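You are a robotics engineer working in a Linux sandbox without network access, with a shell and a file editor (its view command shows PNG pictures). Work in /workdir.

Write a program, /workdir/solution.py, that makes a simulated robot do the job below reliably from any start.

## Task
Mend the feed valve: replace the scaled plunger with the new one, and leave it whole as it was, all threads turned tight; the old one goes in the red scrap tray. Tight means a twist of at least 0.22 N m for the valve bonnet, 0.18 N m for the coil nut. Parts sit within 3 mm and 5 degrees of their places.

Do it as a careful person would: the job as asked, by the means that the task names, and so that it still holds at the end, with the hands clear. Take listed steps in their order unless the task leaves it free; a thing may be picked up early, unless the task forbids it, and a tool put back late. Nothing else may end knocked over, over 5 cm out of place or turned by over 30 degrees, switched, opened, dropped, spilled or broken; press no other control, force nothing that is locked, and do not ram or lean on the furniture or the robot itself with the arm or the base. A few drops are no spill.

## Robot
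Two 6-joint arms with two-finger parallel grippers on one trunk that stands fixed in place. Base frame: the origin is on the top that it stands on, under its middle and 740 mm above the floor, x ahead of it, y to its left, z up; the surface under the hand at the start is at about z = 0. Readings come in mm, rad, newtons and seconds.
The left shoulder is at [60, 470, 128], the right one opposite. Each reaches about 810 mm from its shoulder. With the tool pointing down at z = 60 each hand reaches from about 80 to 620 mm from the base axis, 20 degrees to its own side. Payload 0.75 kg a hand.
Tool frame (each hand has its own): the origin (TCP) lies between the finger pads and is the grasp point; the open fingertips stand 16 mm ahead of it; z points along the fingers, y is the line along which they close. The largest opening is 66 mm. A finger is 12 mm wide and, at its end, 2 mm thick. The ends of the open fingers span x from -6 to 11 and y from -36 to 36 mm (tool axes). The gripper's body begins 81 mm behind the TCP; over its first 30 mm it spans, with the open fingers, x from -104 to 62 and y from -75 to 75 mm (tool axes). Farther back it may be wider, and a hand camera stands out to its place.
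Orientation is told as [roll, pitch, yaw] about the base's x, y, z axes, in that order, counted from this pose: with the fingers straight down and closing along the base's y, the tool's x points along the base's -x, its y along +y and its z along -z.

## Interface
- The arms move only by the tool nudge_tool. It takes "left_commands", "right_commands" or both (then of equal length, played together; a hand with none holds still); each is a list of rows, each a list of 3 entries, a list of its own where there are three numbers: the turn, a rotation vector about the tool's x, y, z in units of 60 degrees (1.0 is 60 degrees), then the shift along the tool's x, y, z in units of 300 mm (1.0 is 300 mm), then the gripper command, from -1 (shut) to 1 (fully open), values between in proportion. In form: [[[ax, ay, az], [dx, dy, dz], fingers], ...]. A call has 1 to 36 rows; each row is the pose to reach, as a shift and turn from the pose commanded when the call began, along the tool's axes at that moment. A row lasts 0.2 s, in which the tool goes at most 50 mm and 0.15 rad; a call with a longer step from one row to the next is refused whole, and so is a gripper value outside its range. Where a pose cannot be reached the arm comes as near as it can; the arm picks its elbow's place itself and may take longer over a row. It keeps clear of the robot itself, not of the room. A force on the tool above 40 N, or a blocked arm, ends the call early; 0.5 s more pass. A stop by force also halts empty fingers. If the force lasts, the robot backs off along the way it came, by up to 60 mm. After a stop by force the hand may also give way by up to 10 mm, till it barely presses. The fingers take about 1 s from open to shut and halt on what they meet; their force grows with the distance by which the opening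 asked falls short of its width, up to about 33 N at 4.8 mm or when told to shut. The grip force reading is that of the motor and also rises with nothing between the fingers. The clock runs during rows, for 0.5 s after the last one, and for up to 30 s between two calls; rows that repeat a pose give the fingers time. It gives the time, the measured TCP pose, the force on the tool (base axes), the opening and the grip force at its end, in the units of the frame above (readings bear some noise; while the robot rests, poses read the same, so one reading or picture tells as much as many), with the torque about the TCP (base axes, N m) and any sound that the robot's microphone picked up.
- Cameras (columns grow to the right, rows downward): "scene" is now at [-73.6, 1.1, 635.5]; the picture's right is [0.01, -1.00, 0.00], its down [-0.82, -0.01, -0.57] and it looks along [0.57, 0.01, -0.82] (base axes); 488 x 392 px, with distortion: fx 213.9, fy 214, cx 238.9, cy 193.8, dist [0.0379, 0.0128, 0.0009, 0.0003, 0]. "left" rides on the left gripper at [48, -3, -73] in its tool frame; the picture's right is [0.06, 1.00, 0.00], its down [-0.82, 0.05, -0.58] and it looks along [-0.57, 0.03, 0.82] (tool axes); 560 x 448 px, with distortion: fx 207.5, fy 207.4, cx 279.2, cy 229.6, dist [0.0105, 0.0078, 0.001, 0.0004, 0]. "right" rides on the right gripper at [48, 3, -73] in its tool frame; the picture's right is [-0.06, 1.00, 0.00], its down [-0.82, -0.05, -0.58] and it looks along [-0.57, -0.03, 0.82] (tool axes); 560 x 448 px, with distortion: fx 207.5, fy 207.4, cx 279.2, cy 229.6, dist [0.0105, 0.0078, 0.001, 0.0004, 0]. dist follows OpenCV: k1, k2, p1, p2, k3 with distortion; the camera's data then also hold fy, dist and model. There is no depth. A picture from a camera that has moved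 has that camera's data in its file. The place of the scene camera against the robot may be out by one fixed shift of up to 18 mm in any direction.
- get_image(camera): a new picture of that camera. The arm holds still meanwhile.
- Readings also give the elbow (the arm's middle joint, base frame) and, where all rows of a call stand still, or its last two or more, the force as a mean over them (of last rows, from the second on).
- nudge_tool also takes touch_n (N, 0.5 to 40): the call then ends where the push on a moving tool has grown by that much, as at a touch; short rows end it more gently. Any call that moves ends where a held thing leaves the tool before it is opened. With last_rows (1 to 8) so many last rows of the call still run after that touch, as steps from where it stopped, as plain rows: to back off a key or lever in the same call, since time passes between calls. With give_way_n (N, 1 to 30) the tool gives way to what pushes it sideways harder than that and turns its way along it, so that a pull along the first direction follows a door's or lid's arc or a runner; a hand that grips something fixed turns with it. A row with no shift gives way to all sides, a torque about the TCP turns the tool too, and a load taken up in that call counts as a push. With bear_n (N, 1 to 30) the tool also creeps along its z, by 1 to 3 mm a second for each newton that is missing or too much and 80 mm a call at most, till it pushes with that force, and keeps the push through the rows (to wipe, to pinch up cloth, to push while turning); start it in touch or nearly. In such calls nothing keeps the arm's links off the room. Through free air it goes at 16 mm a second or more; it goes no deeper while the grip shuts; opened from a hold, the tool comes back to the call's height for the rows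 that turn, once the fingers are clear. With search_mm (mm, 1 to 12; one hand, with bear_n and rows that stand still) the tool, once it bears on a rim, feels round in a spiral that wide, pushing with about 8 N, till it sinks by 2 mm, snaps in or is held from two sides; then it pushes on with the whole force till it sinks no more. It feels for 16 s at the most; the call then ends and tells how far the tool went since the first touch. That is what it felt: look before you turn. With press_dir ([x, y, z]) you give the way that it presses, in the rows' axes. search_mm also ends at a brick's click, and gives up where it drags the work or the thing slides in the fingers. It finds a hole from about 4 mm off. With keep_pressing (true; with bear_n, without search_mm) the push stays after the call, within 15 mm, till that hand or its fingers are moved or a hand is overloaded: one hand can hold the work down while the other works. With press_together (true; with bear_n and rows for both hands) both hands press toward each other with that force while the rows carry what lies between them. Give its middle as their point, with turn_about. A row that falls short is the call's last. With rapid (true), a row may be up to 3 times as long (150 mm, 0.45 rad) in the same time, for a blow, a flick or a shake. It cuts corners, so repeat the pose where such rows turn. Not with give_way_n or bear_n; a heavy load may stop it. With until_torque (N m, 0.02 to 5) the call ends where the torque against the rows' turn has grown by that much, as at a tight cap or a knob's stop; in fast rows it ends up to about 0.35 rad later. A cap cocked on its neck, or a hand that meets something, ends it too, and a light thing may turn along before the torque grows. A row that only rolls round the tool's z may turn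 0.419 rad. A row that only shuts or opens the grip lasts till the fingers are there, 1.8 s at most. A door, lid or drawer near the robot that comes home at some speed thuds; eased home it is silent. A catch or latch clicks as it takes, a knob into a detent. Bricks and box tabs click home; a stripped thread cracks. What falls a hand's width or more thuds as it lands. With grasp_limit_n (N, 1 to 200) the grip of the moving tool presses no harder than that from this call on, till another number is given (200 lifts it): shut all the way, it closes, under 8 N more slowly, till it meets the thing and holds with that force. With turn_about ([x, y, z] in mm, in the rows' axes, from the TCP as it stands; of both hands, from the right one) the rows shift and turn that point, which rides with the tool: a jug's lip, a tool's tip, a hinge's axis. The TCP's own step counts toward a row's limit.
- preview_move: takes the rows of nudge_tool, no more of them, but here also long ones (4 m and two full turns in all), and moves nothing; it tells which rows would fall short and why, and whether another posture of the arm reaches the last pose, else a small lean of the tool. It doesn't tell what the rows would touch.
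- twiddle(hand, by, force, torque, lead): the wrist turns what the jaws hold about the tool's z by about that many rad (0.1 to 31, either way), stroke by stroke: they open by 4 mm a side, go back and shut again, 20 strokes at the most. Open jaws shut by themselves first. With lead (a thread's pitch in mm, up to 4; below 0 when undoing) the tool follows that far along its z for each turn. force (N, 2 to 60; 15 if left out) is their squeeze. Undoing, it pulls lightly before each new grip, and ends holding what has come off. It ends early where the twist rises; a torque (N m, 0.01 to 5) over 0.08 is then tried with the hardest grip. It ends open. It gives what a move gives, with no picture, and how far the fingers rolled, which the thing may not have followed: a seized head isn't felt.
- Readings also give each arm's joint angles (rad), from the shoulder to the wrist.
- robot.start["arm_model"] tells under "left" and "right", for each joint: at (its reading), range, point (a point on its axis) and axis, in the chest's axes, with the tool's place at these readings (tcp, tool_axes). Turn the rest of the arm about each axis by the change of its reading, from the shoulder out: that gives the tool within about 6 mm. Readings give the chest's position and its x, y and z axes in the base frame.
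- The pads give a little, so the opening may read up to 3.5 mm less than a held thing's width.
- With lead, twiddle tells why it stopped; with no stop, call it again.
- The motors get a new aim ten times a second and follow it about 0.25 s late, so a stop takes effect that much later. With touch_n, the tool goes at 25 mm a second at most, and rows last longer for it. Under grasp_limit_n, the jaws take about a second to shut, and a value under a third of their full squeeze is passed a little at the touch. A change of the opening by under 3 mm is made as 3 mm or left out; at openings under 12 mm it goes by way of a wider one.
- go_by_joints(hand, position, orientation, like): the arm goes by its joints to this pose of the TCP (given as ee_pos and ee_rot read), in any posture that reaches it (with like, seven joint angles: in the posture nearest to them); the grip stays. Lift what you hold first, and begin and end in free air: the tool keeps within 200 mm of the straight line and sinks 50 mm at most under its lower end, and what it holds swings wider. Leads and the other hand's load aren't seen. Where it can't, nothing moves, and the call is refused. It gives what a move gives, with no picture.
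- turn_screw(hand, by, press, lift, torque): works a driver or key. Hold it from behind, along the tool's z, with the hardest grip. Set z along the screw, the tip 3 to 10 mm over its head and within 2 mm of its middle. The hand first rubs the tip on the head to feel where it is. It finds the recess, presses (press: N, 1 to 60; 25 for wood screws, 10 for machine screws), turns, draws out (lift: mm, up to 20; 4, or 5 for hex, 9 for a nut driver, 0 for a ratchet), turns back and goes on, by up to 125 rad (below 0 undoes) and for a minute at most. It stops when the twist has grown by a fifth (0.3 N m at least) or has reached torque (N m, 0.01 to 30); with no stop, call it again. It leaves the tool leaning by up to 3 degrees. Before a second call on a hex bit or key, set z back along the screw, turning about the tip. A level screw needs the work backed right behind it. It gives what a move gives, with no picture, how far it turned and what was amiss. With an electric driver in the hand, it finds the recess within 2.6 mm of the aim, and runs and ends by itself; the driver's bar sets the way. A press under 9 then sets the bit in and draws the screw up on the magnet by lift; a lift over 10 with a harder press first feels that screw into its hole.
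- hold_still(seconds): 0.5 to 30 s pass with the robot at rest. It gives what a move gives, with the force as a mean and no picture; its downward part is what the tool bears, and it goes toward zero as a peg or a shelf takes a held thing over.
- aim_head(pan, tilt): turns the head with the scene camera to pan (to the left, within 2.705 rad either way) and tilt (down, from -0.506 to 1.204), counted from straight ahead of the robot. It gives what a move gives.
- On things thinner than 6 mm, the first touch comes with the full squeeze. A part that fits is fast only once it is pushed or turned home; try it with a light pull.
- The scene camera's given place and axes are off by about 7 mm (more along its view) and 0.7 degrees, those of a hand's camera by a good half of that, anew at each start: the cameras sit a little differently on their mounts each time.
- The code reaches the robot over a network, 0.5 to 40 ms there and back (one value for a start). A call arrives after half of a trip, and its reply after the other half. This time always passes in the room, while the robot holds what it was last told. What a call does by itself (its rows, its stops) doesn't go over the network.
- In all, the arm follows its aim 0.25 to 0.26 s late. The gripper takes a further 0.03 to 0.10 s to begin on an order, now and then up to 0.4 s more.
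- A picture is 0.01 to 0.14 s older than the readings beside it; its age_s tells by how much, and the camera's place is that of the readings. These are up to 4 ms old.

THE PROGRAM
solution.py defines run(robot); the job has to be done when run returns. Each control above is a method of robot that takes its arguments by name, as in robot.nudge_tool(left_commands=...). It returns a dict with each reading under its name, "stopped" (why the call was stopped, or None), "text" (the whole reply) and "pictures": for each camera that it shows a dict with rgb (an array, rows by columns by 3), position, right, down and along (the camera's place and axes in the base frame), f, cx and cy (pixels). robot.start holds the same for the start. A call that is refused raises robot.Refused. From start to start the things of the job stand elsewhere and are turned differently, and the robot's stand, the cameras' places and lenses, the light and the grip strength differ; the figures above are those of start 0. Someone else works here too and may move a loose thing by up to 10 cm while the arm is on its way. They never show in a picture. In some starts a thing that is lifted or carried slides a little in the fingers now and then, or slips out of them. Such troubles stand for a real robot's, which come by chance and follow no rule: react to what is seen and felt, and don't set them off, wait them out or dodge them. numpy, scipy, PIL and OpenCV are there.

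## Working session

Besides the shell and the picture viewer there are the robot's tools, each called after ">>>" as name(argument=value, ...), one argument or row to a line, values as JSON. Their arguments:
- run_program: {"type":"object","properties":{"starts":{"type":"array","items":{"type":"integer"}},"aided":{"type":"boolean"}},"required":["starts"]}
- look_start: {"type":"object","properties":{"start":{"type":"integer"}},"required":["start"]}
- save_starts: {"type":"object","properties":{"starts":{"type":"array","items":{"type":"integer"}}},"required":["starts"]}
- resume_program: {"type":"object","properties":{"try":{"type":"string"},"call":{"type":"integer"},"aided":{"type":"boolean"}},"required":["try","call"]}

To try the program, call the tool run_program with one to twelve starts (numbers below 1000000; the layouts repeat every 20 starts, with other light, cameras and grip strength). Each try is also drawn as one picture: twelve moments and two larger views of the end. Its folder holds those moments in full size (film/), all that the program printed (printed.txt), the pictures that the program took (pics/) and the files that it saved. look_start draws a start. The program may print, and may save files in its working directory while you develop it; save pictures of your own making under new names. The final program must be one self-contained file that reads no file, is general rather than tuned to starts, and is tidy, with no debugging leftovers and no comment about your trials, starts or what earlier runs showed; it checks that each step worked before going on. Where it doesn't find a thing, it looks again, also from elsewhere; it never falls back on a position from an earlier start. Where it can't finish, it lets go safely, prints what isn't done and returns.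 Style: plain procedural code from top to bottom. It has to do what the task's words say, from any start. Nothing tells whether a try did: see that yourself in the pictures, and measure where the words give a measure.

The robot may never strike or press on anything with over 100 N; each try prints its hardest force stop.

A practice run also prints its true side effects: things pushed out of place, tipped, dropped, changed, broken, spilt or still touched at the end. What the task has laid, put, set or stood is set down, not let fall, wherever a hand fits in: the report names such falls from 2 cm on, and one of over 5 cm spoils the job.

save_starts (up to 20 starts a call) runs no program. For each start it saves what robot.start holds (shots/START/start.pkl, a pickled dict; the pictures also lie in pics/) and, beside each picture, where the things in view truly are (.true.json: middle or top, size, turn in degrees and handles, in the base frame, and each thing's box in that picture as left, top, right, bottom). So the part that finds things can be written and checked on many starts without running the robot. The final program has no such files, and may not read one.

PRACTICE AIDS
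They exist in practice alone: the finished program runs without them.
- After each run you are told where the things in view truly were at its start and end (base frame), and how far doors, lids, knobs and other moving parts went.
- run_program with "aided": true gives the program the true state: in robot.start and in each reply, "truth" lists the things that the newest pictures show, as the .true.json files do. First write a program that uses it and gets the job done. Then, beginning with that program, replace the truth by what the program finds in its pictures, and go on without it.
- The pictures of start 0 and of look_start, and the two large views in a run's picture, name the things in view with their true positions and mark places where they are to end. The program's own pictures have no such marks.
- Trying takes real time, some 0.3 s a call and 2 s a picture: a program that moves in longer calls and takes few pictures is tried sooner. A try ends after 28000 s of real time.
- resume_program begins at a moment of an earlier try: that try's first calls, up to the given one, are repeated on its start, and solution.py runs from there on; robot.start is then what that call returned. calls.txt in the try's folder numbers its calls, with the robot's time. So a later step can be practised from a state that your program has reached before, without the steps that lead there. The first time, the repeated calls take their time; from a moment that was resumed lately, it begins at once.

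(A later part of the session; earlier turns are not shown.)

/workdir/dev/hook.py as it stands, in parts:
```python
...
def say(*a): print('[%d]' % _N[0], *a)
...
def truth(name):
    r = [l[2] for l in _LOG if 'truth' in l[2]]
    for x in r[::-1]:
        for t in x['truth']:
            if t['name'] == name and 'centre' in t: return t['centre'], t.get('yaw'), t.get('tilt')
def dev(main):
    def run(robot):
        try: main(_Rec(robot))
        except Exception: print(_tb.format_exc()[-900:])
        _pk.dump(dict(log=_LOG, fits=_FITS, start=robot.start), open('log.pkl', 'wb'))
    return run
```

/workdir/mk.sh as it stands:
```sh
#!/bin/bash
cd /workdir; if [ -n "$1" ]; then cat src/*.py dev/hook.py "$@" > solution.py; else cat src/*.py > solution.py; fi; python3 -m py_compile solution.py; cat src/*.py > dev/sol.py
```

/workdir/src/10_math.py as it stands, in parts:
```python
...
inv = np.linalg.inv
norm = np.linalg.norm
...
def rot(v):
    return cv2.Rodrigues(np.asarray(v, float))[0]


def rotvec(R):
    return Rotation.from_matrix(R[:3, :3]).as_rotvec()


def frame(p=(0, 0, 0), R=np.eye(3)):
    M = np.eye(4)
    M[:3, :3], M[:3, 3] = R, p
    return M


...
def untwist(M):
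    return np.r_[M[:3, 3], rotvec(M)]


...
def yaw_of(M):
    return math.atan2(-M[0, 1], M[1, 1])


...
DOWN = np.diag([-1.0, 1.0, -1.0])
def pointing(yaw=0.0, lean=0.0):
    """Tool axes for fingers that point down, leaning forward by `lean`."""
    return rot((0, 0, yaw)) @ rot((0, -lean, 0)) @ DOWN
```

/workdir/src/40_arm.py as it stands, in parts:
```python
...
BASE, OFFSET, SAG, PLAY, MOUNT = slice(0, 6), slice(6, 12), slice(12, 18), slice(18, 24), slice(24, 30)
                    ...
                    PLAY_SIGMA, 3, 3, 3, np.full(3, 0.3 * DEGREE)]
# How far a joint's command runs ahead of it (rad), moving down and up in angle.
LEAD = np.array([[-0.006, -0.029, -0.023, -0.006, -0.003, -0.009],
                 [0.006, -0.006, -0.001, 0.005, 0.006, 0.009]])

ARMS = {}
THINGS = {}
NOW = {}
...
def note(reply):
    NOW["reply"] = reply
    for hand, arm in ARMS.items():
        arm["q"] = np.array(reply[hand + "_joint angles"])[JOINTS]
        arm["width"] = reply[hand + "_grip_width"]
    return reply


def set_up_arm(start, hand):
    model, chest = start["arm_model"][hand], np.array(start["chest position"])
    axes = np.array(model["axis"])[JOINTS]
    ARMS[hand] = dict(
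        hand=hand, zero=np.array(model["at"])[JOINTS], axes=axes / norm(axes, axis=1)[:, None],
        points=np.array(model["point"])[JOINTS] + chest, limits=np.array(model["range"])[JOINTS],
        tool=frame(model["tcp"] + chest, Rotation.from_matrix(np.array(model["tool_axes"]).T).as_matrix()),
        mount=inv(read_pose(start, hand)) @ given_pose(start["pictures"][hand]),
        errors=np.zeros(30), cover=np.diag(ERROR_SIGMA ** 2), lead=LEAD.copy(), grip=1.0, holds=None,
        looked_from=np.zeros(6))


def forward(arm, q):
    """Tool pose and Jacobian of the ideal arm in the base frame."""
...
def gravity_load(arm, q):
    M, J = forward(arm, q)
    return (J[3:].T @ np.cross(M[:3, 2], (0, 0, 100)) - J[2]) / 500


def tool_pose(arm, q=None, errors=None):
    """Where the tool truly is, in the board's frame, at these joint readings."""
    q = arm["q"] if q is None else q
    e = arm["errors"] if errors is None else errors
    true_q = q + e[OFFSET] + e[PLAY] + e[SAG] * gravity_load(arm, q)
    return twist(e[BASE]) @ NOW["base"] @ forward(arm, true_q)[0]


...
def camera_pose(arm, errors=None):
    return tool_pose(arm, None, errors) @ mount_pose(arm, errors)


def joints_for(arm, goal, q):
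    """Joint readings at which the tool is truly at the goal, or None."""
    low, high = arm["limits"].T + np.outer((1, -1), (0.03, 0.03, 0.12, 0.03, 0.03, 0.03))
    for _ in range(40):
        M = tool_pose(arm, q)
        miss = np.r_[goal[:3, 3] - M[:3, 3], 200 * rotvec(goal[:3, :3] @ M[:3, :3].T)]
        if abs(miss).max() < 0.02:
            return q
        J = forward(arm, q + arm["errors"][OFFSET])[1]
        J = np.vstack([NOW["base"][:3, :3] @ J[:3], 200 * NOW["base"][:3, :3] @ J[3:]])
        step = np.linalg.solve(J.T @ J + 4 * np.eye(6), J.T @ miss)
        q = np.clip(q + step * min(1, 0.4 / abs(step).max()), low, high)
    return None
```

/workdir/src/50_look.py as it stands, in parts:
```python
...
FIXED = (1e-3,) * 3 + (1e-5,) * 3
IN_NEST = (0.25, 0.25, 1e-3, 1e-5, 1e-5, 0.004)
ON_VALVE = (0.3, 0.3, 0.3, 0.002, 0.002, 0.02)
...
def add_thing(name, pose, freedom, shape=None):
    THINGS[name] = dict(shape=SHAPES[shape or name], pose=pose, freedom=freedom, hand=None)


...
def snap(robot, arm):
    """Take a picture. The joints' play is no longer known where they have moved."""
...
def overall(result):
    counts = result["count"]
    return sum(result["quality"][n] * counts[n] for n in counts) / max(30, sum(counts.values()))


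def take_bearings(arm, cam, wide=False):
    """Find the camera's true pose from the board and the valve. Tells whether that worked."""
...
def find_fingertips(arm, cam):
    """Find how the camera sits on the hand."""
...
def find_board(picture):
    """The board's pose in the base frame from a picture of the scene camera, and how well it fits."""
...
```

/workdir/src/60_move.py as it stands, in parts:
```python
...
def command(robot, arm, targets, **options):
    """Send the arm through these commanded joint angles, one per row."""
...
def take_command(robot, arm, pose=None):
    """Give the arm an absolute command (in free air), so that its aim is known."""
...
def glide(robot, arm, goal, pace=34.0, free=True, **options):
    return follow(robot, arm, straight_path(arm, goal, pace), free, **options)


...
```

```bash
cd /workdir && cat > /tmp/t.py <<'E'
import pickle,numpy as np
np.set_printoptions(linewidth=220,suppress=True,precision=1)
L=pickle.load(open('runs/006_start0/log.pkl','rb'))
J=[0,1,3,4,5,6]
pq=None;pa=None
for i,(n,k,r,a) in enumerate(L['log'][:48]):
    if 'right_joint angles' not in r: continue
    q=np.array(r['right_joint angles'])[J]; aim=a['right'][0]
    if aim is None: continue
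    rows=len(k.get('right_commands',[]))
    if pq is not None: print(i+1,n[:5],rows,'t=%.1f'%r['clock'],'q',q.round(2),'daim',((aim-pa)*1000),'dq',(q-pq)*1000,'lead',(aim-q)*1000)
    pq=q;pa=aim
print(L['log'][14][2]['text'])
E
python3 /tmp/t.py
```

```text
5 nudge 6 t=9.7 q [ 1.1  0.4  1.1 -0.   1.6  1.1] daim [ 204.5  177.9 -275.3 -165.5  -23.8  231.4] dq [ 205.  174. -263. -159.  -28.  229.] lead [  4.6  -1.7 -27.2  -4.8   4.    4.4]
7 nudge 13 t=12.9 q [ 0.9  0.1  1.6  0.1  1.1 -0.1] daim [ -174.9  -372.6   617.9   129.2  -514.3 -1180.6] dq [ -163.  -347.   591.   122.  -506. -1168.] lead [ -7.3 -27.4  -0.3   2.5  -4.3  -8.1]
9 nudge 13 t=16.3 q [1.  0.7 0.6 0.1 1.8 1. ] daim [   75.5   642.9 -1044.9   -26.    711.2  1088.4] dq [   65.   626. -1031.   -24.   709.  1074.] lead [  3.2 -10.4 -14.2   0.5  -2.1   6.3]
11 nudge 4 t=17.8 q [1.  0.6 0.9 0.1 1.7 1. ] daim [ -23.9 -143.5  275.7    0.  -142.6  -27.3] dq [ -18. -117.  262.    1. -144.  -18.] lead [ -2.7 -36.9  -0.5  -0.5  -0.7  -3. ]
12 nudge 4 t=19.1 q [1.  0.6 0.9 0.1 1.7 1. ] daim [ 12.   -3.5 -30.4  -8.8  15.5  18. ] dq [  4.  -5. -14.  -3.  16.  12.] lead [  5.3 -35.3 -16.8  -6.4  -1.2   3. ]
13 nudge 2 t=20.0 q [1.  0.6 0.9 0.1 1.7 1. ] daim [ 2.1 23.  22.   9.  -7.  -9.3] dq [  2.   0.  10.   0. -12.   0.] lead [  5.4 -12.3  -4.8   2.6   3.8  -6.3]
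14 nudge 2 t=20.9 q [1.  0.6 0.9 0.1 1.7 1. ] daim [  0.    1.5 -16.3   2.2  -0.5  -3.3] dq [  0.   4. -10.   5.   7.  -7.] lead [  5.4 -14.8 -11.2  -0.2  -3.8  -2.6]
15 nudge 2 t=21.9 q [1.  0.6 0.9 0.1 1.7 1. ] daim [  0.  -23.   12.   -9.    5.    9.3] dq [ 0. -2.  5. -9.  0.  0.] lead [  5.4 -35.8  -4.2  -0.2   1.2   6.7]
17 nudge 4 t=23.4 q [1.  0.6 0.8 0.1 1.7 1. ] daim [ 34.2  33.4 -77.2   3.1  51.3  38.2] dq [ 35.   0. -52.   0.  44.  37.] lead [  4.7  -2.4 -29.4   2.9   8.5   7.9]
18 nudge 2 t=24.3 q [1.  0.6 0.8 0.1 1.8 1. ] daim [  0.   12.3 -18.1   3.1  12.2   1.2] dq [  0.  14. -23.   0.  14.   2.] lead [  4.7  -4.1 -24.4   6.    6.7   7.1]
19 nudge 2 t=25.2 q [1.  0.6 0.8 0.1 1.8 1.1] daim [  0.  -33.4   7.    3.1   5.    0. ] dq [ 0.  0. -9.  4. 14.  3.] lead [  4.7 -37.5  -8.5   5.   -2.3   4.1]
20 nudge 2 t=26.1 q [1.  0.6 0.8 0.1 1.8 1. ] daim [  0.   -1.7  13.9  -6.2 -15.8 -10.5] dq [  0.  -5.   9.   0. -18.  -2.] lead [  4.7 -34.1  -3.6  -1.1  -0.   -4.4]
21 nudge 2 t=27.0 q [1.  0.6 0.8 0.1 1.8 1. ] daim [ 0.  33.4  4.9 -0.9  9.  -1.8] dq [ 1.  5. 12. -4.  7.  0.] lead [  3.7  -5.8 -10.7   1.9   2.   -6.2]
23 nudge 2 t=28.1 q [1.  0.6 0.8 0.1 1.8 1. ] daim [  0.    4.4 -31.8   7.2  -3.9  -2.2] dq [  0.  12. -33.   7.   4.  -8.] lead [  3.7 -13.3  -9.5   2.1  -6.   -0.3]
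24 nudge 2 t=29.1 q [1.  0.6 0.8 0.1 1.8 1. ] daim [  0.  -28.4  13.7  -3.   -5.9  13.3] dq [ 0. -5.  5. -1. -6.  7.] lead [  3.7 -36.7  -0.7   0.1  -5.9   6. ]
25 nudge 2 t=30.0 q [1.  0.6 0.8 0.1 1.8 1. ] daim [ 0.  -2.6  9.9 -1.8  0.  -7.5] dq [ 0. -4. 11.  0. -1.  0.] lead [  3.7 -35.3  -1.8  -1.7  -4.9  -1.5]
26 nudge 2 t=30.9 q [1.  0.6 0.8 0.1 1.8 1. ] daim [ 0.  23.4 -8.7 -1.8  7.9 -1.2] dq [ 0.  0.  3. -4.  0. -2.] lead [  3.7 -11.9 -13.6   0.4   3.   -0.6]
27 nudge 2 t=31.8 q [1.  0.6 0.8 0.1 1.8 1. ] daim [ 0.   1.4 -4.1  3.9  1.1  7.5] dq [  0.   7. -17.   2.  15.   0.] lead [  3.7 -17.5  -0.6   2.3 -10.9   6.8]
29 nudge 4 t=33.4 q [1.  0.7 0.8 0.1 1.7 1. ] daim [-51.2  54.   -0.6   0.  -55.4 -49.9] dq [-43.  49.   3.   2. -66. -37.] lead [ -4.5 -12.5  -4.2   0.3  -0.3  -6.1]
30 nudge 2 t=34.3 q [1.  0.7 0.8 0.1 1.7 1. ] daim [-1.8  5.  -3.6 -1.2  0.6 -5.5] dq [ 0.  0.  0.  0. -2. -1.] lead [ -6.3  -7.4  -7.8  -0.9   2.2 -10.6]
31 nudge 2 t=35.2 q [1.  0.7 0.8 0.1 1.7 1. ] daim [-1.8  5.  -3.6 -1.3  7.6 -4.5] dq [ -4.   2.   0.  -2.   2. -11.] lead [ -4.2  -4.4 -11.4  -0.2   7.8  -4.1]
32 nudge 2 t=36.1 q [1.  0.7 0.8 0.1 1.7 1. ] daim [11.   3.1 -3.6  0.   5.6 17.4] dq [ 0. 10. -3.  0. 17.  9.] lead [  6.8 -11.4 -12.   -0.2  -3.6   4.3]
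33 nudge 4 t=37.5 q [1.  0.7 0.8 0.1 1.7 1. ] daim [  2.2 -25.8   0.    0.   -8.1 -10.9] dq [ 5.  0. -6.  0. -7.  0.] lead [  4.  -37.2  -6.   -0.2  -4.7  -6.5]
35 nudge 4 t=38.9 q [1.  0.7 0.8 0.1 1.7 1. ] daim [-15.5 -11.5  13.    0.   -3.6  -7. ] dq [-5. -3.  0.  0.  0. -7.] lead [ -6.5 -45.7   7.   -0.2  -8.3  -6.5]
36 nudge 2 t=39.9 q [1.  0.7 0.8 0.1 1.7 1. ] daim [-2.3 -8.5  8.8  0.  -3.6  0. ] dq [ -2. -18.  20.   0. -14.  -4.] lead [ -6.8 -36.2  -4.2  -0.2   2.1  -2.5]
37 nudge 2 t=40.8 q [1.  0.7 0.8 0.1 1.7 1. ] daim [  0.   34.4 -19.    0.    4.7  10.9] dq [-1.  6. -4.  0.  4.  6.] lead [ -5.8  -7.9 -19.2  -0.2   2.8   2.4]
38 nudge 2 t=41.7 q [1.  0.7 0.8 0.1 1.7 1. ] daim [  0.    3.5  -7.2   0.    6.4 -10.8] dq [ 0.  5. -9. -2.  5.  0.] lead [ -5.8  -9.4 -17.4   1.8   4.2  -8.4]
39 nudge 2 t=42.6 q [1.  0.7 0.8 0.1 1.7 1. ] daim [  0.  -28.4  15.    3.3   1.4  -2. ] dq [ 0.  0.  0.  4.  9. -6.] lead [ -5.8 -37.8  -2.4   1.   -3.4  -4.4]
41 nudge 4 t=44.3 q [1.  0.6 0.8 0.1 1.7 1. ] daim [ 53.2 -50.6  39.3   0.    4.6  52.4] dq [ 42. -49.  34.   1.   9.  46.] lead [  5.3 -39.3   2.9   0.   -7.8   2. ]
42 nudge 2 t=45.2 q [1.  0.6 0.8 0.1 1.7 1. ] daim [ 1.3 -1.6  5.5  0.   5.4  0. ] dq [  1. -10.  17.   0.   1.   1.] lead [  5.6 -31.   -8.6   0.   -3.4   1. ]
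43 nudge 2 t=46.2 q [1.  0.6 0.8 0.1 1.7 1. ] daim [  0.   28.3 -20.3   0.   -5.5  -6.8] dq [  0.   5. -10.   0.  -8.   0.] lead [  5.6  -7.6 -18.9   0.   -0.8  -5.8]
44 nudge 2 t=47.1 q [1.  0.6 0.8 0.1 1.7 1. ] daim [ 0.   3.3 -1.5  0.  -4.4 -1.4] dq [ 0.  5. -2.  0. -4.  0.] lead [  5.6  -9.3 -18.3   0.   -1.3  -7.2]
45 nudge 2 t=48.0 q [1.  0.6 0.8 0.1 1.7 1. ] daim [  0.  -23.3   0.    0.    6.6  -1.4] dq [ 2.  0. -4. -1.  5.  0.] lead [  3.6 -32.6 -14.3   1.    0.3  -8.6]
47 nudge 2 t=49.0 q [1.  0.6 0.8 0.1 1.7 1. ] daim [-11.6  -6.2  26.2   0.  -10.5   0. ] dq [ -3.  -3.  14.   1. -12.  -3.] lead [ -4.9 -35.8  -2.1   0.    1.8  -5.6]
48 nudge 2 t=50.0 q [1.  0.6 0.8 0.1 1.7 1. ] daim [12.5 -3.2  6.4 -1.1  1.2 10.3] dq [ 1. -6. 11.  0.  4.  2.] lead [  6.5 -32.9  -6.7  -1.1  -1.    2.7]
clock: 21.9
left_ee_pos: [249.5, 299.1, 244.6]
left_ee_rot: [0.014, 0.017, -0.002]
left_contact_force: [2.0, -1.6, 0.4]
left_ft_torque: [-0.02, 0.02, 0.07]
left_grip_width: 66.0
left_grasp_force: 0.1
left_joint angles: [0.733, -0.328, 0.0, 1.855, 0.002, 1.637, 0.731]
left_elbow: [30.0, 496.9, 431.0]
right_ee_pos: [341.4, -41.6, 176.1]
right_ee_rot: [0.012, 0.054, -0.03]
right_contact_force: [7.3, 10.5, 2.0]
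right_ft_torque: [0.11, -0.03, 0.06]
right_grip_width: 66.0
right_grasp_force: 0.0
right_joint angles: [0.969, 0.597, 0.0, 0.864, 0.052, 1.7, 1.005]
right_elbow: [183.0, -290.1, 342.9]
right joints allow a turn about the tool's z of: [1.92, -4.014]
chest position: [-0.1, -0.0, 128.1]
chest axes: [[1.0, 0.0, 0.0], [0.0, 1.0, 0.0], [0.0, 0.0, 1.0]]
head pan, tilt: [0.014, 0.969]
```

```bash
cd /workdir && cat > dev/exp2.py <<'E'
def main(robot):
    for h in ('left','right'): set_up_arm(robot.start,h)
    note(robot.start)
    B=find_board(robot.start['pictures']['scene']); NOW['base']=inv(B)
    arm=ARMS['right']
    take_command(robot,ARMS['left'],NOW['base']@frame((250,300,250),pointing()))
    take_command(robot,arm,frame((-15,-15,200),pointing()))
    glide(robot,arm,frame((-15,-15,175),pointing()))
    q0=arm['q'].copy(); a0=arm['aim'].copy()
    def show(tag):
        r=NOW['reply']; print(tag,((arm['aim']-a0)*1000).round().astype(int),((arm['q']-q0)*1000).round().astype(int),np.array(r['right_contact_force']).round(),r['right_ft_torque'])
    print(q0,(a0-q0)*1000)
    for i in range(2): note(robot.hold_still(seconds=2)); show('hold')
    for i in range(3): command(robot,arm,[arm['aim']]*2); show('zero')
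    def ramp(j,d,n,rows=1):
        for i in range(n):
            a=arm['aim'].copy(); a[j]+=d/1000; command(robot,arm,[a]*rows); show('j%d'%j)
    ramp(2,-4,10); note(robot.hold_still(seconds=2)); show('hold'); ramp(2,4,10); ramp(2,-10,1)
    ramp(4,3,7); ramp(4,-3,7); ramp(4,4,1)
    ramp(1,-20,1);ramp(1,20,1);ramp(1,-20,1);ramp(1,20,1);ramp(1,-20,1,6);ramp(1,20,1,6)
run=dev(main)
E
./mk.sh dev/exp2.py
```

```text
(no output)
```

>>> run_program(
  starts=[0],
)

```text
start 0: the program ran to its end; ended at 48 s after 51 calls; force stops 0; side effects: none; picture: runs/007_start0/film.png
truly, at the start (base frame, mm): new plunger middle [271.0, -237.0, 38.0], turned 171.0 degrees; valve coil middle [360.0, -20.0, 101.0], turned -90.0 degrees; coil washer middle [355.0, -20.0, 126.0], turned -90.0 degrees; valve bonnet middle [355.0, -20.0, 102.0], turned -90.0 degrees; coil nut middle [355.0, -20.0, 137.0], turned -90.0 degrees; red scrap tray top [405.0, 190.0, 16.0], turned -180.0 degrees; feed valve body middle [355.0, -20.0, 43.0], turned -90.0 degrees; valve kit board middle [355.0, -20.0, 14.0], turned -90.0 degrees; red scrap tray middle [405.0, 190.0, 26.0], turned -90.0 degrees; valve leaflet middle [643.0, 209.0, 133.0], turned -89.0 degrees; red plug middle [224.0, 438.0, 7.0], turned -90.0 degrees
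truly, at the end (base frame, mm): new plunger middle [271.0, -237.0, 38.0], turned 171.0 degrees; valve coil middle [360.0, -20.0, 101.0], turned -90.0 degrees; coil washer middle [355.0, -20.0, 126.0], turned -90.0 degrees; valve bonnet middle [355.0, -20.0, 102.0], turned -90.0 degrees; coil nut middle [355.0, -20.0, 137.0], turned -90.0 degrees; red scrap tray top [405.0, 190.0, 16.0], turned -180.0 degrees; feed valve body middle [355.0, -20.0, 43.0], turned -90.0 degrees; valve kit board middle [355.0, -20.0, 14.0], turned -90.0 degrees; red scrap tray middle [405.0, 190.0, 26.0], turned -90.0 degrees; red plug middle [224.0, 438.0, 7.0], turned -90.0 degrees; red plug middle [224.0, 462.0, 7.0], turned -90.0 degrees; yellow plug middle [224.0, 485.0, 7.0], turned -90.0 degrees; red lead middle [381.0, 451.0, 3.0]; yellow plug middle [224.0, 509.0, 7.0], turned -90.0 degrees; green plug middle [224.0, 532.0, 7.0], turned -90.0 degrees; yellow lead middle [381.0, 498.0, 3.0]
-8] [ 8. 12.  4.] [-0.06, 0.05, -0.04]
j2 [  0   0 -20   0   0   0] [ -1 -15   0  -2 -15  -8] [ 7. 12.  4.] [-0.03, 0.06, -0.05]
j2 [  0   0 -16   0   0   0] [ -1 -15   2  -2 -17  -8] [5. 9. 3.] [0.02, 0.02, -0.01]
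j2 [  0   0 -12   0   0   0] [ -1 -15  14  -2 -22  -8] [ 6. 10.  2.] [0.05, -0.03, 0.0]
j2 [ 0  0 -8  0  0  0] [ -1 -15  14  -2 -14  -8] [ 1.  1. -1.] [0.08, -0.05, -0.02]
j2 [ 0  0 -4  0  0  0] [ -1 -15  14  -2 -12  -8] [4. 6. 0.] [-0.08, 0.07, -0.03]
j2 [0 0 0 0 0 0] [ -1 -15  23  -2 -19  -8] [ 5. 10.  3.] [0.04, -0.08, -0.04]
j2 [  0   0 -10   0   0   0] [ -1 -15  21   1 -12  -8] [-2. -3. -4.] [0.06, -0.11, -0.05]
j4 [  0   0 -10   0   3   0] [ -1 -15  17   1 -10  -8] [-4. -5. -4.] [0.05, -0.09, -0.08]
j4 [  0   0 -10   0   6   0] [ -1 -17  17   1 -10  -8] [ 2.  2. -1.] [-0.08, -0.01, -0.06]
j4 [  0   0 -10   0   9   0] [ -1 -17  17   1  -7  -8] [-2. -2. -3.] [0.04, -0.05, 0.01]
j4 [  0   0 -10   0  12   0] [ -1 -17  10   1   0  -8] [2. 2. 0.] [-0.12, 0.05, -0.06]
j4 [  0   0 -10   0  15   0] [ -1 -17  14   1  -3  -8] [ 6. 10.  3.] [-0.06, 0.03, -0.02]
j4 [  0   0 -10   0  18   0] [ -1 -17  14   1   2  -8] [-1. -1. -1.] [0.06, -0.03, -0.04]
j4 [  0   0 -10   0  21   0] [ -1 -17  14   1   7  -8] [-1. -1. -1.] [0.07, -0.04, -0.06]
j4 [  0   0 -10   0  18   0] [ -3 -17   7   1  13  -8] [-5. -8. -4.] [0.07, -0.04, -0.01]
j4 [  0   0 -10   0  15   0] [ -3 -17   9   0   0  -8] [ 7. 10.  4.] [-0.05, 0.09, -0.03]
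j4 [  0   0 -10   0  12   0] [ -3 -17   9   0   0  -8] [ 2.  1. -0.] [0.02, 0.04, -0.06]
j4 [  0   0 -10   0   9   0] [ -3 -17   9   0   0  -8] [ 1.  1. -1.] [0.03, 0.06, 0.0]
j4 [  0   0 -10   0   6   0] [ -3 -17   9   0  -7  -8] [5. 8. 3.] [-0.03, 0.07, -0.03]
j4 [  0   0 -10   0   3   0] [ -3 -17  10  -2 -12  -8] [ 6. 10.  2.] [-0.05, 0.13, -0.03]
j4 [  0   0 -10   0   0   0] [ -3 -17  10  -2 -10  -8] [-2. -2. -3.] [0.12, 0.02, -0.02]
j4 [  0   0 -10   0   4   0] [ -3 -17  10  -2 -10  -8] [1. 2. 0.] [0.03, 0.04, 0.0]
j1 [  0 -20 -10   0   4   0] [ -3 -24  10   0  -7  -8] [ 3.  6. -2.] [0.04, -0.04, -0.08]
j1 [  0   0 -10   0   4   0] [ -3 -24  10   0 -10  -8] [4. 7. 3.] [-0.1, 0.05, -0.01]
j1 [  0 -20 -10   0   4   0] [ -3 -26  12  -2  -5  -8] [ 4.  7. -0.] [-0.02, 0.04, -0.06]
j1 [  0   0 -10   0   4   0] [ -3 -31  10   0  -8  -8] [-3. -5. -1.] [0.01, -0.07, -0.05]
j1 [  0 -20 -10   0   4   0] [ -3 -33  14  -2 -14  -8] [6. 8. 3.] [0.06, 0.05, 0.01]
j1 [  0   0 -10   0   4   0] [ -3 -33  14   0 -10  -8] [-0. -1.  0.] [-0.11, 0.01, -0.03]
```

```bash
cd /workdir && cat runs/007_start0/printed.txt | head -32
```

```text
[1.02 0.67 0.75 0.   1.73 1.02] [ -4.04 -42.    10.55  -1.37 -12.54  -7.75]
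hold [0 0 0 0 0 0] [ 0 -1  2  0  0  0] [ 8. 13.  3.] [-0.11, -0.03, -0.12]
hold [0 0 0 0 0 0] [ 0 -3  3  0  0  0] [ 6. 10.  2.] [-0.08, 0.02, -0.06]
zero [0 0 0 0 0 0] [ 0 -3  3  0  0  0] [ 6. 10.  2.] [-0.11, 0.0, -0.11]
zero [0 0 0 0 0 0] [ 0 -3  3  0  0  0] [ 7. 10.  2.] [-0.05, 0.01, -0.1]
zero [0 0 0 0 0 0] [ 0 -3  3  0  0  0] [ 6. 10.  2.] [-0.08, -0.01, -0.07]
j2 [ 0  0 -4  0  0  0] [-1 -3  5  0 -3  0] [5. 7. 0.] [0.06, -0.01, -0.02]
j2 [ 0  0 -8  0  0  0] [ -1 -10  12   0 -15   0] [ 7. 14.  3.] [-0.13, -0.01, -0.05]
j2 [  0   0 -12   0   0   0] [ -1 -10  12   0 -12   0] [-1. -1. -4.] [0.07, -0.05, -0.07]
j2 [  0   0 -16   0   0   0] [ -1 -10  12   1 -15   0] [ 3.  5. -1.] [-0.05, -0.06, -0.04]
j2 [  0   0 -20   0   0   0] [ -1 -10   7   1  -8   0] [-1. -3. -4.] [0.06, -0.07, -0.09]
j2 [  0   0 -24   0   0   0] [ -1 -12   0  -2 -12  -1] [2. 4. 0.] [-0.03, 0.1, -0.05]
j2 [  0   0 -28   0   0   0] [ -1 -12 -10  -4  -3   0] [-3. -6. -4.] [0.09, 0.03, -0.04]
j2 [  0   0 -32   0   0   0] [ -1 -12 -12  -2 -15  -7] [ 5. 12.  2.] [-0.12, -0.04, -0.07]
j2 [  0   0 -36   0   0   0] [ -1 -12 -12  -2 -12  -7] [-0.  1. -1.] [0.05, -0.09, -0.12]
j2 [  0   0 -40   0   0   0] [ -1 -12 -12  -2 -17  -7] [ 7. 12.  3.] [-0.1, -0.01, -0.06]
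hold [  0   0 -40   0   0   0] [ -1 -14 -10  -2 -19  -7] [ 5. 10.  2.] [-0.06, 0.01, -0.08]
j2 [  0   0 -36   0   0   0] [ -1 -14 -12  -2 -10  -7] [-2. -3. -3.] [0.09, -0.08, -0.06]
j2 [  0   0 -32   0   0   0] [ -1 -14 -14  -2  -8  -7] [4. 6. 2.] [-0.12, 0.06, -0.06]
j2 [  0   0 -28   0   0   0] [ -1 -14  -5  -2 -17  -8] [2. 5. 0.] [0.03, -0.01, -0.03]
j2 [  0   0 -24   0   0   0] [ -1 -15  -2  -2 -17  -8] [ 8. 12.  4.] [-0.06, 0.05, -0.04]
j2 [  0   0 -20   0   0   0] [ -1 -15   0  -2 -15  -8] [ 7. 12.  4.] [-0.03, 0.06, -0.05]
j2 [  0   0 -16   0   0   0] [ -1 -15   2  -2 -17  -8] [5. 9. 3.] [0.02, 0.02, -0.01]
j2 [  0   0 -12   0   0   0] [ -1 -15  14  -2 -22  -8] [ 6. 10.  2.] [0.05, -0.03, 0.0]
j2 [ 0  0 -8  0  0  0] [ -1 -15  14  -2 -14  -8] [ 1.  1. -1.] [0.08, -0.05, -0.02]
j2 [ 0  0 -4  0  0  0] [ -1 -15  14  -2 -12  -8] [4. 6. 0.] [-0.08, 0.07, -0.03]
j2 [0 0 0 0 0 0] [ -1 -15  23  -2 -19  -8] [ 5. 10.  3.] [0.04, -0.08, -0.04]
j2 [  0   0 -10   0   0   0] [ -1 -15  21   1 -12  -8] [-2. -3. -4.] [0.06, -0.11, -0.05]
j4 [  0   0 -10   0   3   0] [ -1 -15  17   1 -10  -8] [-4. -5. -4.] [0.05, -0.09, -0.08]
j4 [  0   0 -10   0   6   0] [ -1 -17  17   1 -10  -8] [ 2.  2. -1.] [-0.08, -0.01, -0.06]
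j4 [  0   0 -10   0   9   0] [ -1 -17  17   1  -7  -8] [-2. -2. -3.] [0.04, -0.05, 0.01]
j4 [  0   0 -10   0  12   0] [ -1 -17  10   1   0  -8] [2. 2. 0.] [-0.12, 0.05, -0.06]
```

```bash
cd /workdir && cat > dev/exp2.py <<'E'
def main(robot):
    for h in ('left','right'): set_up_arm(robot.start,h)
    note(robot.start)
    B=find_board(robot.start['pictures']['scene']); NOW['base']=inv(B)
    arm=ARMS['right']
    take_command(robot,ARMS['left'],NOW['base']@frame((250,300,250),pointing()))
    take_command(robot,arm,frame((-15,-15,200),pointing()))
    def gj(q):
        M = forward(arm, q)[0]
        angles = Rotation.from_matrix(M[:3, :3] @ DOWN).as_euler("xyz")
        note(robot.go_by_joints(hand=arm["hand"], position=M[:3, 3].tolist(), orientation=angles.tolist(), like=np.insert(q, 2, 0.0).tolist()))
        arm["sent"], arm["aim"] = M, q
    gj(joints_for(arm,frame((-15,-15,175),pointing()),arm['q']))
    q0=arm['q'].copy(); a0=arm['aim'].copy()
    def show(tag):
        r=NOW['reply']; print(tag,r['clock'],((arm['aim']-a0)*1000).round().astype(int),((arm['q']-q0)*1000).round().astype(int))
    print(q0,(a0-q0)*1000)
    def ramp(j,d,n,rows=1):
        for i in range(n):
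            a=arm['aim'].copy(); a[j]+=d/1000; gj(a); show('j%d'%j)
    ramp(2,-5,7); ramp(2,5,7); ramp(2,-10,1)
    ramp(4,3,6); ramp(4,-3,6); ramp(4,4,1)
    print(NOW['reply']['text'][:200])
run=dev(main)
E
./mk.sh dev/exp2.py
```

```text
(no output)
```

>>> run_program(
  starts=[0],
)

```text
start 0: the program ran to its end; ended at 25 s after 31 calls; force stops 0; side effects: none; picture: runs/008_start0/film.png
truly, at the start (base frame, mm): new plunger middle [271.0, -237.0, 38.0], turned 171.0 degrees; valve coil middle [360.0, -20.0, 101.0], turned -90.0 degrees; coil washer middle [355.0, -20.0, 126.0], turned -90.0 degrees; valve bonnet middle [355.0, -20.0, 102.0], turned -90.0 degrees; coil nut middle [355.0, -20.0, 137.0], turned -90.0 degrees; red scrap tray top [405.0, 190.0, 16.0], turned -180.0 degrees; feed valve body middle [355.0, -20.0, 43.0], turned -90.0 degrees; valve kit board middle [355.0, -20.0, 14.0], turned -90.0 degrees; red scrap tray middle [405.0, 190.0, 26.0], turned -90.0 degrees; valve leaflet middle [643.0, 209.0, 133.0], turned -89.0 degrees; red plug middle [224.0, 438.0, 7.0], turned -90.0 degrees
truly, at the end (base frame, mm): new plunger middle [271.0, -237.0, 38.0], turned 171.0 degrees; valve coil middle [360.0, -20.0, 101.0], turned -90.0 degrees; coil washer middle [355.0, -20.0, 126.0], turned -90.0 degrees; valve bonnet middle [355.0, -20.0, 102.0], turned -90.0 degrees; coil nut middle [355.0, -20.0, 137.0], turned -90.0 degrees; red scrap tray top [405.0, 190.0, 16.0], turned -180.0 degrees; feed valve body middle [355.0, -20.0, 43.0], turned -90.0 degrees; valve kit board middle [355.0, -20.0, 14.0], turned -90.0 degrees; red scrap tray middle [405.0, 190.0, 26.0], turned -90.0 degrees; red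 plug middle [224.0, 438.0, 7.0], turned -90.0 degrees; red plug middle [224.0, 462.0, 7.0], turned -90.0 degrees; yellow plug middle [224.0, 485.0, 7.0], turned -90.0 degrees; red lead middle [381.0, 451.0, 3.0]; yellow plug middle [224.0, 509.0, 7.0], turned -90.0 degrees; green plug middle [224.0, 532.0, 7.0], turned -90.0 degrees; yellow lead middle [381.0, 498.0, 3.0]
[1.03 0.69 0.76 0.   1.73 1.02] [ -5.04 -38.11   1.78  -1.38  -4.67  -4.75]
j2 5.0 [ 0  0 -5  0  0  0] [ 0 -2  4  0  4  0]
j2 5.8 [  0   0 -10   0   0   0] [ 0 -2  4 -4  0  0]
j2 6.5 [  0   0 -15   0   0   0] [-1 -4 -5  1 -3  0]
j2 7.2 [  0   0 -20   0   0   0] [ -1  -4 -10   1   2   0]
j2 7.9 [  0   0 -25   0   0   0] [ -1  -4 -12   1   0   0]
j2 8.7 [  0   0 -30   0   0   0] [ -1  -4 -22   1   4   0]
j2 9.4 [  0   0 -35   0   0   0] [ -1  -5 -22   1   2   0]
j2 10.1 [  0   0 -30   0   0   0] [ -1  -5 -22   1  -2   0]
j2 10.8 [  0   0 -25   0   0   0] [ -1  -5 -14   0  -5   0]
j2 11.6 [  0   0 -20   0   0   0] [ -1  -7 -12   0  -7   0]
j2 12.3 [  0   0 -15   0   0   0] [ -1  -7 -10   0  -7   0]
j2 13.0 [  0   0 -10   0   0   0] [-1 -7 -3  0 -9  0]
j2 13.8 [ 0  0 -5  0  0  0] [-1 -7  2  0 -9  0]
j2 14.5 [0 0 0 0 0 0] [-1 -7  9  0 -9  0]
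j2 15.2 [  0   0 -10   0   0   0] [-1 -7  9  0 -7  0]
j4 15.9 [  0   0 -10   0   3   0] [-1 -9  9 -2 -7  0]
j4 16.7 [  0   0 -10   0   6   0] [-1 -9  9 -2 -7  0]
j4 17.4 [  0   0 -10   0   9   0] [-1 -9  9  1 -3  0]
j4 18.1 [  0   0 -10   0  12   0] [-1 -9 -5  1 16  0]
j4 18.8 [  0   0 -10   0  15   0] [-1 -9 -1  0  7  0]
j4 19.5 [  0   0 -10   0  18   0] [-1 -9 -1  0  7  0]
j4 20.2 [  0   0 -10   0  15   0] [-1 -9 -1  0  7  0]
j4 21.0 [  0   0 -10   0  12   0] [-3 -9 -1  0  9  0]
j4 21.7 [  0   0 -10   0   9   0] [ -3 -11  -1   0   4   0]
j4 22.4 [  0   0 -10   0   6   0] [ -3 -11  -1   0   4   0]
j4 23.1 [  0   0 -10   0   3   0] [ -3 -11  -3   0   7   0]
j4 23.9 [  0   0 -10   0   0   0] [ -3 -11  -3  -2   2   0]
j4 24.6 [  0   0 -10   0   4   0] [ -3 -11   0  -2  -3   0]
clock: 24.6
left_ee_pos: [249.5, 299.1, 244.9]
left_ee_rot: [0.014, 0.018, -0.002]
left_contact_force: [1.3, -2.6, 0.9]
left_ft_torque: [0.04, 0.04, 0.08]
left_grip_width: 66.0
left_grasp_force: 0.0
l
```

```bash
cd /workdir && python3 - <<'E'
import re
s=open('src/40_arm.py').read()
s=s.replace('''# How far a joint's command runs ahead of it (rad), moving down and up in angle.
LEAD = np.array([[-0.006, -0.029, -0.023, -0.006, -0.003, -0.009],
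                 [0.006, -0.006, -0.001, 0.005, 0.006, 0.009]])
''','')
s=s.replace('lead=LEAD.copy()','lead=np.zeros((2, 6))')
open('src/40_arm.py','w').write(s)
E
cat > src/60_move.py <<'E'
# ---------------------------------------------------------------- moving
# The joints are soft and stick, so each is commanded ahead of its goal, by a
# lead that depends on its load and direction and is corrected as the arm moves.

DROOP = np.array([0, -0.0205, -0.022, 0, 0, 0])
STICK = np.array([0.005, 0.002, 0.004, 0.004, 0.004, 0.007])
STICK_BY_LOAD = np.array([0, 0.010, 0.010, 0, 0, 0])


class Failed(Exception):
    pass


def leads(arm, q):
    """How far the commands must run ahead for the joints to move down, rest, move up."""
    load = gravity_load(arm, q)
    half = STICK + STICK_BY_LOAD * abs(load)
    low, high = DROOP * abs(load) + np.outer((-1, 1), half) + arm["lead"]
    return np.array([low, (low + high) / 2, high])


def command(robot, arm, targets, **options):
    """Send the arm through these commanded joint angles, one per row."""
    for k in range(0, len(targets), 36):
        here = inv(arm["sent"])
        rows = []
        for q in targets[k:k + 36]:
            arm["sent"], arm["aim"] = forward(arm, q)[0], q
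            step = untwist(here @ arm["sent"])
            rows.append([(step[3:] / (math.pi / 3)).tolist(), (step[:3] / 300).tolist(), arm["grip"]])
        reply = note(robot.nudge_tool(**{arm["hand"] + "_commands": rows}, **options))
        if reply["stopped"]:
            return False
    return True


def take_command(robot, arm, pose=None):
    """Give the arm an absolute command, so that its aim is known."""
    q = arm["q"] if pose is None else joints_for(arm, pose, arm["q"])
    q = q + leads(arm, q)[1]
    M = forward(arm, q)[0]
    angles = Rotation.from_matrix(M[:3, :3] @ DOWN).as_euler("xyz")
    note(robot.go_by_joints(hand=arm["hand"], position=M[:3, 3].tolist(), orientation=angles.tolist(),
                            like=np.insert(q, 2, 0.0).tolist()))
    arm["sent"], arm["aim"] = M, q


def follow(robot, arm, path, free=True, **options):
    """Lead the joints along a path of readings. In free air the leads are corrected afterwards."""
    far, way, targets = arm["q"].copy(), np.zeros(6, int), []
    for q in path:
        way = np.where(abs(q - far) > 0.0008, np.sign(q - far), way).astype(int)
        far = np.where((q - far) * way > 0, q, far)
        targets.append(far + leads(arm, far)[way + 1, np.arange(6)])
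    if not command(robot, arm, targets, **options):
        return False
    if free:
        short = np.clip(far - arm["q"], -0.01, 0.01) * abs(way)
        arm["lead"] += 0.2 * short * np.array([np.where(way < 0, 1, 0.3), np.where(way > 0, 1, 0.3)])
    return True


def straight_path(arm, goal, pace):
    """Joint readings along a straight line to the goal, easing in and out."""
    start = tool_pose(arm)
    shift, turn = goal[:3, 3] - start[:3, 3], rotvec(goal[:3, :3] @ start[:3, :3].T)
    span = max(norm(shift) / pace, norm(turn) / 0.11)
    sizes = np.array([0.4] + [1.0] * math.ceil(span - 1.2) + [0.5, 0.2, 0.1]) if span > 0.15 else np.array([0.8, 0.2])
    path, q = [], arm["q"]
    for u in np.cumsum(sizes) / sizes.sum():
        q = joints_for(arm, frame(start[:3, 3] + u * shift, rot(u * turn) @ start[:3, :3]), q)
        if q is None:
            raise Failed("a pose is out of reach")
        path.append(q)
    return path


def glide(robot, arm, goal, pace=30.0, free=True, **options):
    return follow(robot, arm, straight_path(arm, goal, pace), free, **options)


def settle(robot, arm, goal, within=0.7, tries=6):
    """Correct, with as little motion of the joints as will do, until the tool is at the goal."""
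    for _ in range(tries):
        M = tool_pose(arm)
        miss = np.r_[goal[:3, 3] - M[:3, 3], rotvec(goal[:3, :3] @ M[:3, :3].T)]
        weights = np.array([1, 1, 0.6, 40, 40, 25])
        if norm(miss * weights) > 5:
            glide(robot, arm, goal)
            continue
        if norm(miss[:2]) < within and abs(miss[2]) < 1.6 * within and norm(miss[3:]) < 0.025:
            return
        J = true_jacobian(arm, arm["q"]) * weights[:, None]
        step = np.linalg.solve(J.T @ J + np.diag([40, 60, 60, 50, 25, 5]) ** 2, J.T @ (miss * weights))
        follow(robot, arm, [arm["q"] + step] * 2)


def set_grip(robot, arm, opening, **options):
    arm["grip"] = float(np.clip(opening / 33 - 1, -1, 1))
    rows = [[[0, 0, 0], [0, 0, 0], arm["grip"]]] * 2
    note(robot.nudge_tool(**{arm["hand"] + "_commands": rows}, **options))


E
python3 - <<'E'
s=open('/workdir/src/40_arm.py').read()
s=s.replace('''def joints_for(arm''','''def true_jacobian(arm, q):
    J, R = forward(arm, q + arm["errors"][OFFSET])[1], NOW["base"][:3, :3]
    return np.vstack([R @ J[:3], R @ J[3:]])


def joints_for(arm''')
s=s.replace('''        J = forward(arm, q + arm["errors"][OFFSET])[1]
        J = np.vstack([NOW["base"][:3, :3] @ J[:3], 200 * NOW["base"][:3, :3] @ J[3:]])
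''','''        J = true_jacobian(arm, q) * np.array([[1], [1], [1], [200], [200], [200]])
''')
open('/workdir/src/40_arm.py','w').write(s)
E
cat > dev/lib1.py <<'E'
def begin(robot):
    for h in ('left','right'): set_up_arm(robot.start,h)
    note(robot.start)
    B=find_board(robot.start['pictures']['scene']); NOW['base']=inv(B); say('board',B[:3,3],yaw_of(B))
    add_thing('board',np.eye(4),FIXED); add_thing('body',np.eye(4),IN_NEST)
    for n in ('bonnet','coil','washer','nut'): add_thing(n,np.eye(4),ON_VALVE)
    for h,s in (('left',1),('right',-1)):
        take_command(robot,ARMS[h],NOW['base']@frame((250,300*s,250),pointing()))
def calib(robot,arm,poses=None):
    s=1 if arm['hand']=='left' else -1
    for k,(p,yaw,lean) in enumerate(poses or [((-40,s*130,200),0,-.15),((-60,s*20,200),0,0.1),((-40,s*90,180),-s*1.0,.3),((-10,0,185),0,0)]):
        glide(robot,arm,frame(p,pointing(yaw,lean))); cam=snap(robot,arm)
        if k==0: say('tips',find_fingertips(arm,cam))
        c0=camera_pose(arm); ok=take_bearings(arm,cam,wide=k==0); e=arm['errors']
        say(ok,round(overall(_FITS[-1]),2),'surprise',untwist(inv(c0)@camera_pose(arm))*[1,1,1,57,57,57])
def where(arm,tag=''):
    M=tool_pose(arm); r=NOW['reply']; h=arm['hand']
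    say(tag,'tcp',M[:3,3].round(1),'tilt',(M[:2,2]*57.3).round(1),'yaw %.0f'%(yaw_of(M)*57.3),'w',arm['width'],'gf',r[h+'_grasp_force'],'F',r[h+'_contact_force'],'T',r[h+'_ft_torque'][2])
def told(r):
    keep=[l for l in r['text'].split('\n') if not l.startswith(('left_','right_','chest','head','clock','left joints','right joints'))]
    say(' | '.join(keep)[:500]); return note(r)
def save_state():
    _pk.dump(dict(ARMS=ARMS,THINGS={k:{a:b for a,b in v.items()} for k,v in THINGS.items()},base=NOW['base']),open('state%d.pkl'%_N[0],'wb')); say('saved')
def load_state(robot,path):
    S=_pk.load(open(path,'rb')); ARMS.update(S['ARMS']); THINGS.update(S['THINGS']); NOW['base']=S['base']; note(robot.start)
E
cat > dev/exp3.py <<'E'
def main(robot):
    begin(robot); arm=ARMS['right']; L=ARMS['left']
    calib(robot,L,[((-40,130,200),0,-.15),((-60,60,200),0,0.1),((-40,110,180),-1.0,.3),((-40,150,130),-1.2,.7)])
    calib(robot,arm)
    set_grip(robot,arm,42)
    g=frame((0,0,170),pointing()); glide(robot,arm,g); where(arm); settle(robot,arm,g); take_bearings(arm,snap(robot,arm)); where(arm)
    settle(robot,arm,g); g=frame((0,0,147.5),pointing()); glide(robot,arm,g,pace=10); where(arm); settle(robot,arm,g); where(arm)
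    take_bearings(arm,snap(robot,arm)); where(arm); take_bearings(L,snap(robot,L)); save_state()
    told(robot.twiddle(hand='right',by=-3.0,force=25,torque=0.6,lead=-1.25)); where(arm)
    snap(robot,arm); snap(robot,L); say(truth('coil nut'))
    told(robot.twiddle(hand='right',by=-20.0,force=15,lead=-1.25)); where(arm)
    snap(robot,arm); snap(robot,L); say(truth('coil nut'))
    save_state()
run=dev(main)
E
./mk.sh dev/lib1.py dev/exp3.py; python3 -c "
import json;print(json.dumps(json.load(open('shots/0/pics/000_scene.true.json')))[:900])"; ls shots/0/pics
```

```text
{"time_s": 0.0, "things": [{"name": "new plunger", "centre": [271.0, -237.0, 38.0], "size": [14.0, 14.0, 52.0], "yaw": 171.0, "tilt": 0, "foot_top_z": [12.0, 64.0], "box": [306, 208, 314, 218]}, {"name": "valve coil", "centre": [360.0, -20.0, 101.0], "size": [44.0, 53.0, 43.0], "yaw": -90.0, "tilt": 0, "foot_top_z": [79.0, 122.0], "box": [237, 170, 252, 189]}, {"name": "coil washer", "centre": [355.0, -20.0, 126.0], "size": [36.0, 34.0, 8.0], "yaw": -90.0, "tilt": 0, "foot_top_z": [122.0, 130.0], "box": [239, 172, 250, 180]}, {"name": "valve bonnet", "centre": [355.0, -20.0, 102.0], "size": [43.0, 43.0, 87.0], "yaw": -90.0, "tilt": 0, "foot_top_z": [58.0, 145.0], "box": [238, 170, 250, 192]}, {"name": "coil nut", "centre": [355.0, -20.0, 137.0], "size": [28.0, 28.0, 14.0], "yaw": -90.0, "tilt": 0, "foot_top_z": [130.0, 144.0], "box": [240, 168, 249, 176]}, {"name": "red scrap tray", "top
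000_left.json
000_left.png
000_left.true.json
000_right.json
000_right.png
000_right.true.json
000_scene.json
000_scene.png
000_scene.true.json
```

>>> run_program(
  starts=[0],
  aided=true,
)

```text
start 0: the program ran to its end; ended at 84 s after 42 calls; force stops 0; side effects: feed nut is still touched; picture: runs/009_start0/film.png
truly, at the start (base frame, mm): new plunger middle [271.0, -237.0, 38.0], turned 171.0 degrees; valve coil middle [360.0, -20.0, 101.0], turned -90.0 degrees; coil washer middle [355.0, -20.0, 126.0], turned -90.0 degrees; valve bonnet middle [355.0, -20.0, 102.0], turned -90.0 degrees; coil nut middle [355.0, -20.0, 137.0], turned -90.0 degrees; red scrap tray top [405.0, 190.0, 16.0], turned -180.0 degrees; feed valve body middle [355.0, -20.0, 43.0], turned -90.0 degrees; valve kit board middle [355.0, -20.0, 14.0], turned -90.0 degrees; red scrap tray middle [405.0, 190.0, 26.0], turned -90.0 degrees; valve leaflet middle [643.0, 209.0, 133.0], turned -89.0 degrees; red plug middle [224.0, 438.0, 7.0], turned -90.0 degrees
truly, at the end (base frame, mm): new plunger middle [271.0, -237.0, 38.0], turned 171.0 degrees; valve coil middle [359.0, -20.0, 101.0], turned -90.0 degrees; coil washer middle [355.0, -20.0, 126.0], turned -90.0 degrees; valve bonnet middle [355.0, -20.0, 102.0], turned -90.0 degrees; coil nut middle [355.0, -20.0, 138.0], turned 121.0 degrees; feed valve body middle [355.0, -20.0, 43.0], turned -90.0 degrees; valve kit board middle [355.0, -20.0, 14.0], turned -90.0 degrees; red scrap tray middle [405.0, 190.0, 26.0], turned -90.0 degrees; valve leaflet middle [643.0, 209.0, 133.0], turned -89.0 degrees; red plug middle [224.0, 438.0, 7.0], turned -90.0 degrees; red lead middle [381.0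, 451.0, 3.0]; red plug middle [224.0, 462.0, 7.0], turned -90.0 degrees; yellow plug middle [224.0, 485.0, 7.0], turned -90.0 degrees; yellow lead middle [381.0, 498.0, 3.0]; yellow plug middle [224.0, 509.0, 7.0], turned -90.0 degrees; green plug middle [224.0, 532.0, 7.0], turned -90.0 degrees
[0] board [350.  -6.   0.] 5.157916584159782e-18
[4] tips True
[4] True 0.87 surprise [12.98 -4.62  1.75 -1.96  1.5   1.45]
[6] True 0.92 surprise [ 0.67 -0.91 -0.16  0.04 -0.01  0.02]
[8] True 0.92 surprise [-0.61  0.57  0.18 -0.14  0.14 -0.09]
[10] True 0.87 surprise [-0.34 -0.35 -0.2   0.07  0.14 -0.12]
[12] tips True
[12] True 0.81 surprise [15.67 -9.99 -0.24 -3.05  0.26 -2.45]
[14] True 0.89 surprise [ 1.71  0.1   0.77  0.06 -0.15 -0.09]
[16] True 0.87 surprise [ 1.01 -0.21  0.72 -0.03 -0.2  -0.01]
[18] True 0.87 surprise [ 0.2  -0.03  0.17 -0.21  0.14 -0.15]
[20]  tcp [  0.1  -0.4 166.9] tilt [-0.2 -0.2] yaw 0 w 42.0 gf 0.0 F [1.0, 4.7, 3.3] T -0.09
[27]  tcp [ -0.9  -0.3 168.6] tilt [-0.3 -0.4] yaw -0 w 42.0 gf 0.1 F [-1.7, -3.0, -0.5] T 0.06
[34]  tcp [  0.6   0.1 147.4] tilt [0.1 0. ] yaw -0 w 42.0 gf 0.0 F [9.6, 12.1, 1.6] T 0.09
[34]  tcp [  0.6   0.1 147.4] tilt [0.1 0. ] yaw -0 w 42.0 gf 0.0 F [9.6, 12.1, 1.6] T 0.09
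[35]  tcp [  0.6   0.2 147. ] tilt [ 0.1 -0. ] yaw -0 w 42.0 gf 0.0 F [9.6, 12.1, 1.6] T 0.09
[36] saved
[37] fingers rolled: -3.002 | strokes: 2
[37]  tcp [  0.   -1.2 147.8] tilt [0.2 0.1] yaw 171 w 42.2 gf 0.2 F [-1.2, -1.3, -0.9] T 0.02
[39] ([354.0, -20.0, 138.0], 81.0, 0)
  [40] STOPPED the arm has no room for the strokes
[40] fingers rolled: -0.75 | strokes: 4 | stopped: the arm has no room for the strokes
[40]  tcp [ -0.6  -1.2 148.1] tilt [ 0.5 -0.1] yaw -127 w 26.9 gf 16.4 F [-2.5, -3.4, 0.3] T -0.07
[42] ([355.0, -20.0, 138.0], 121.0, 0)
[42] saved
```

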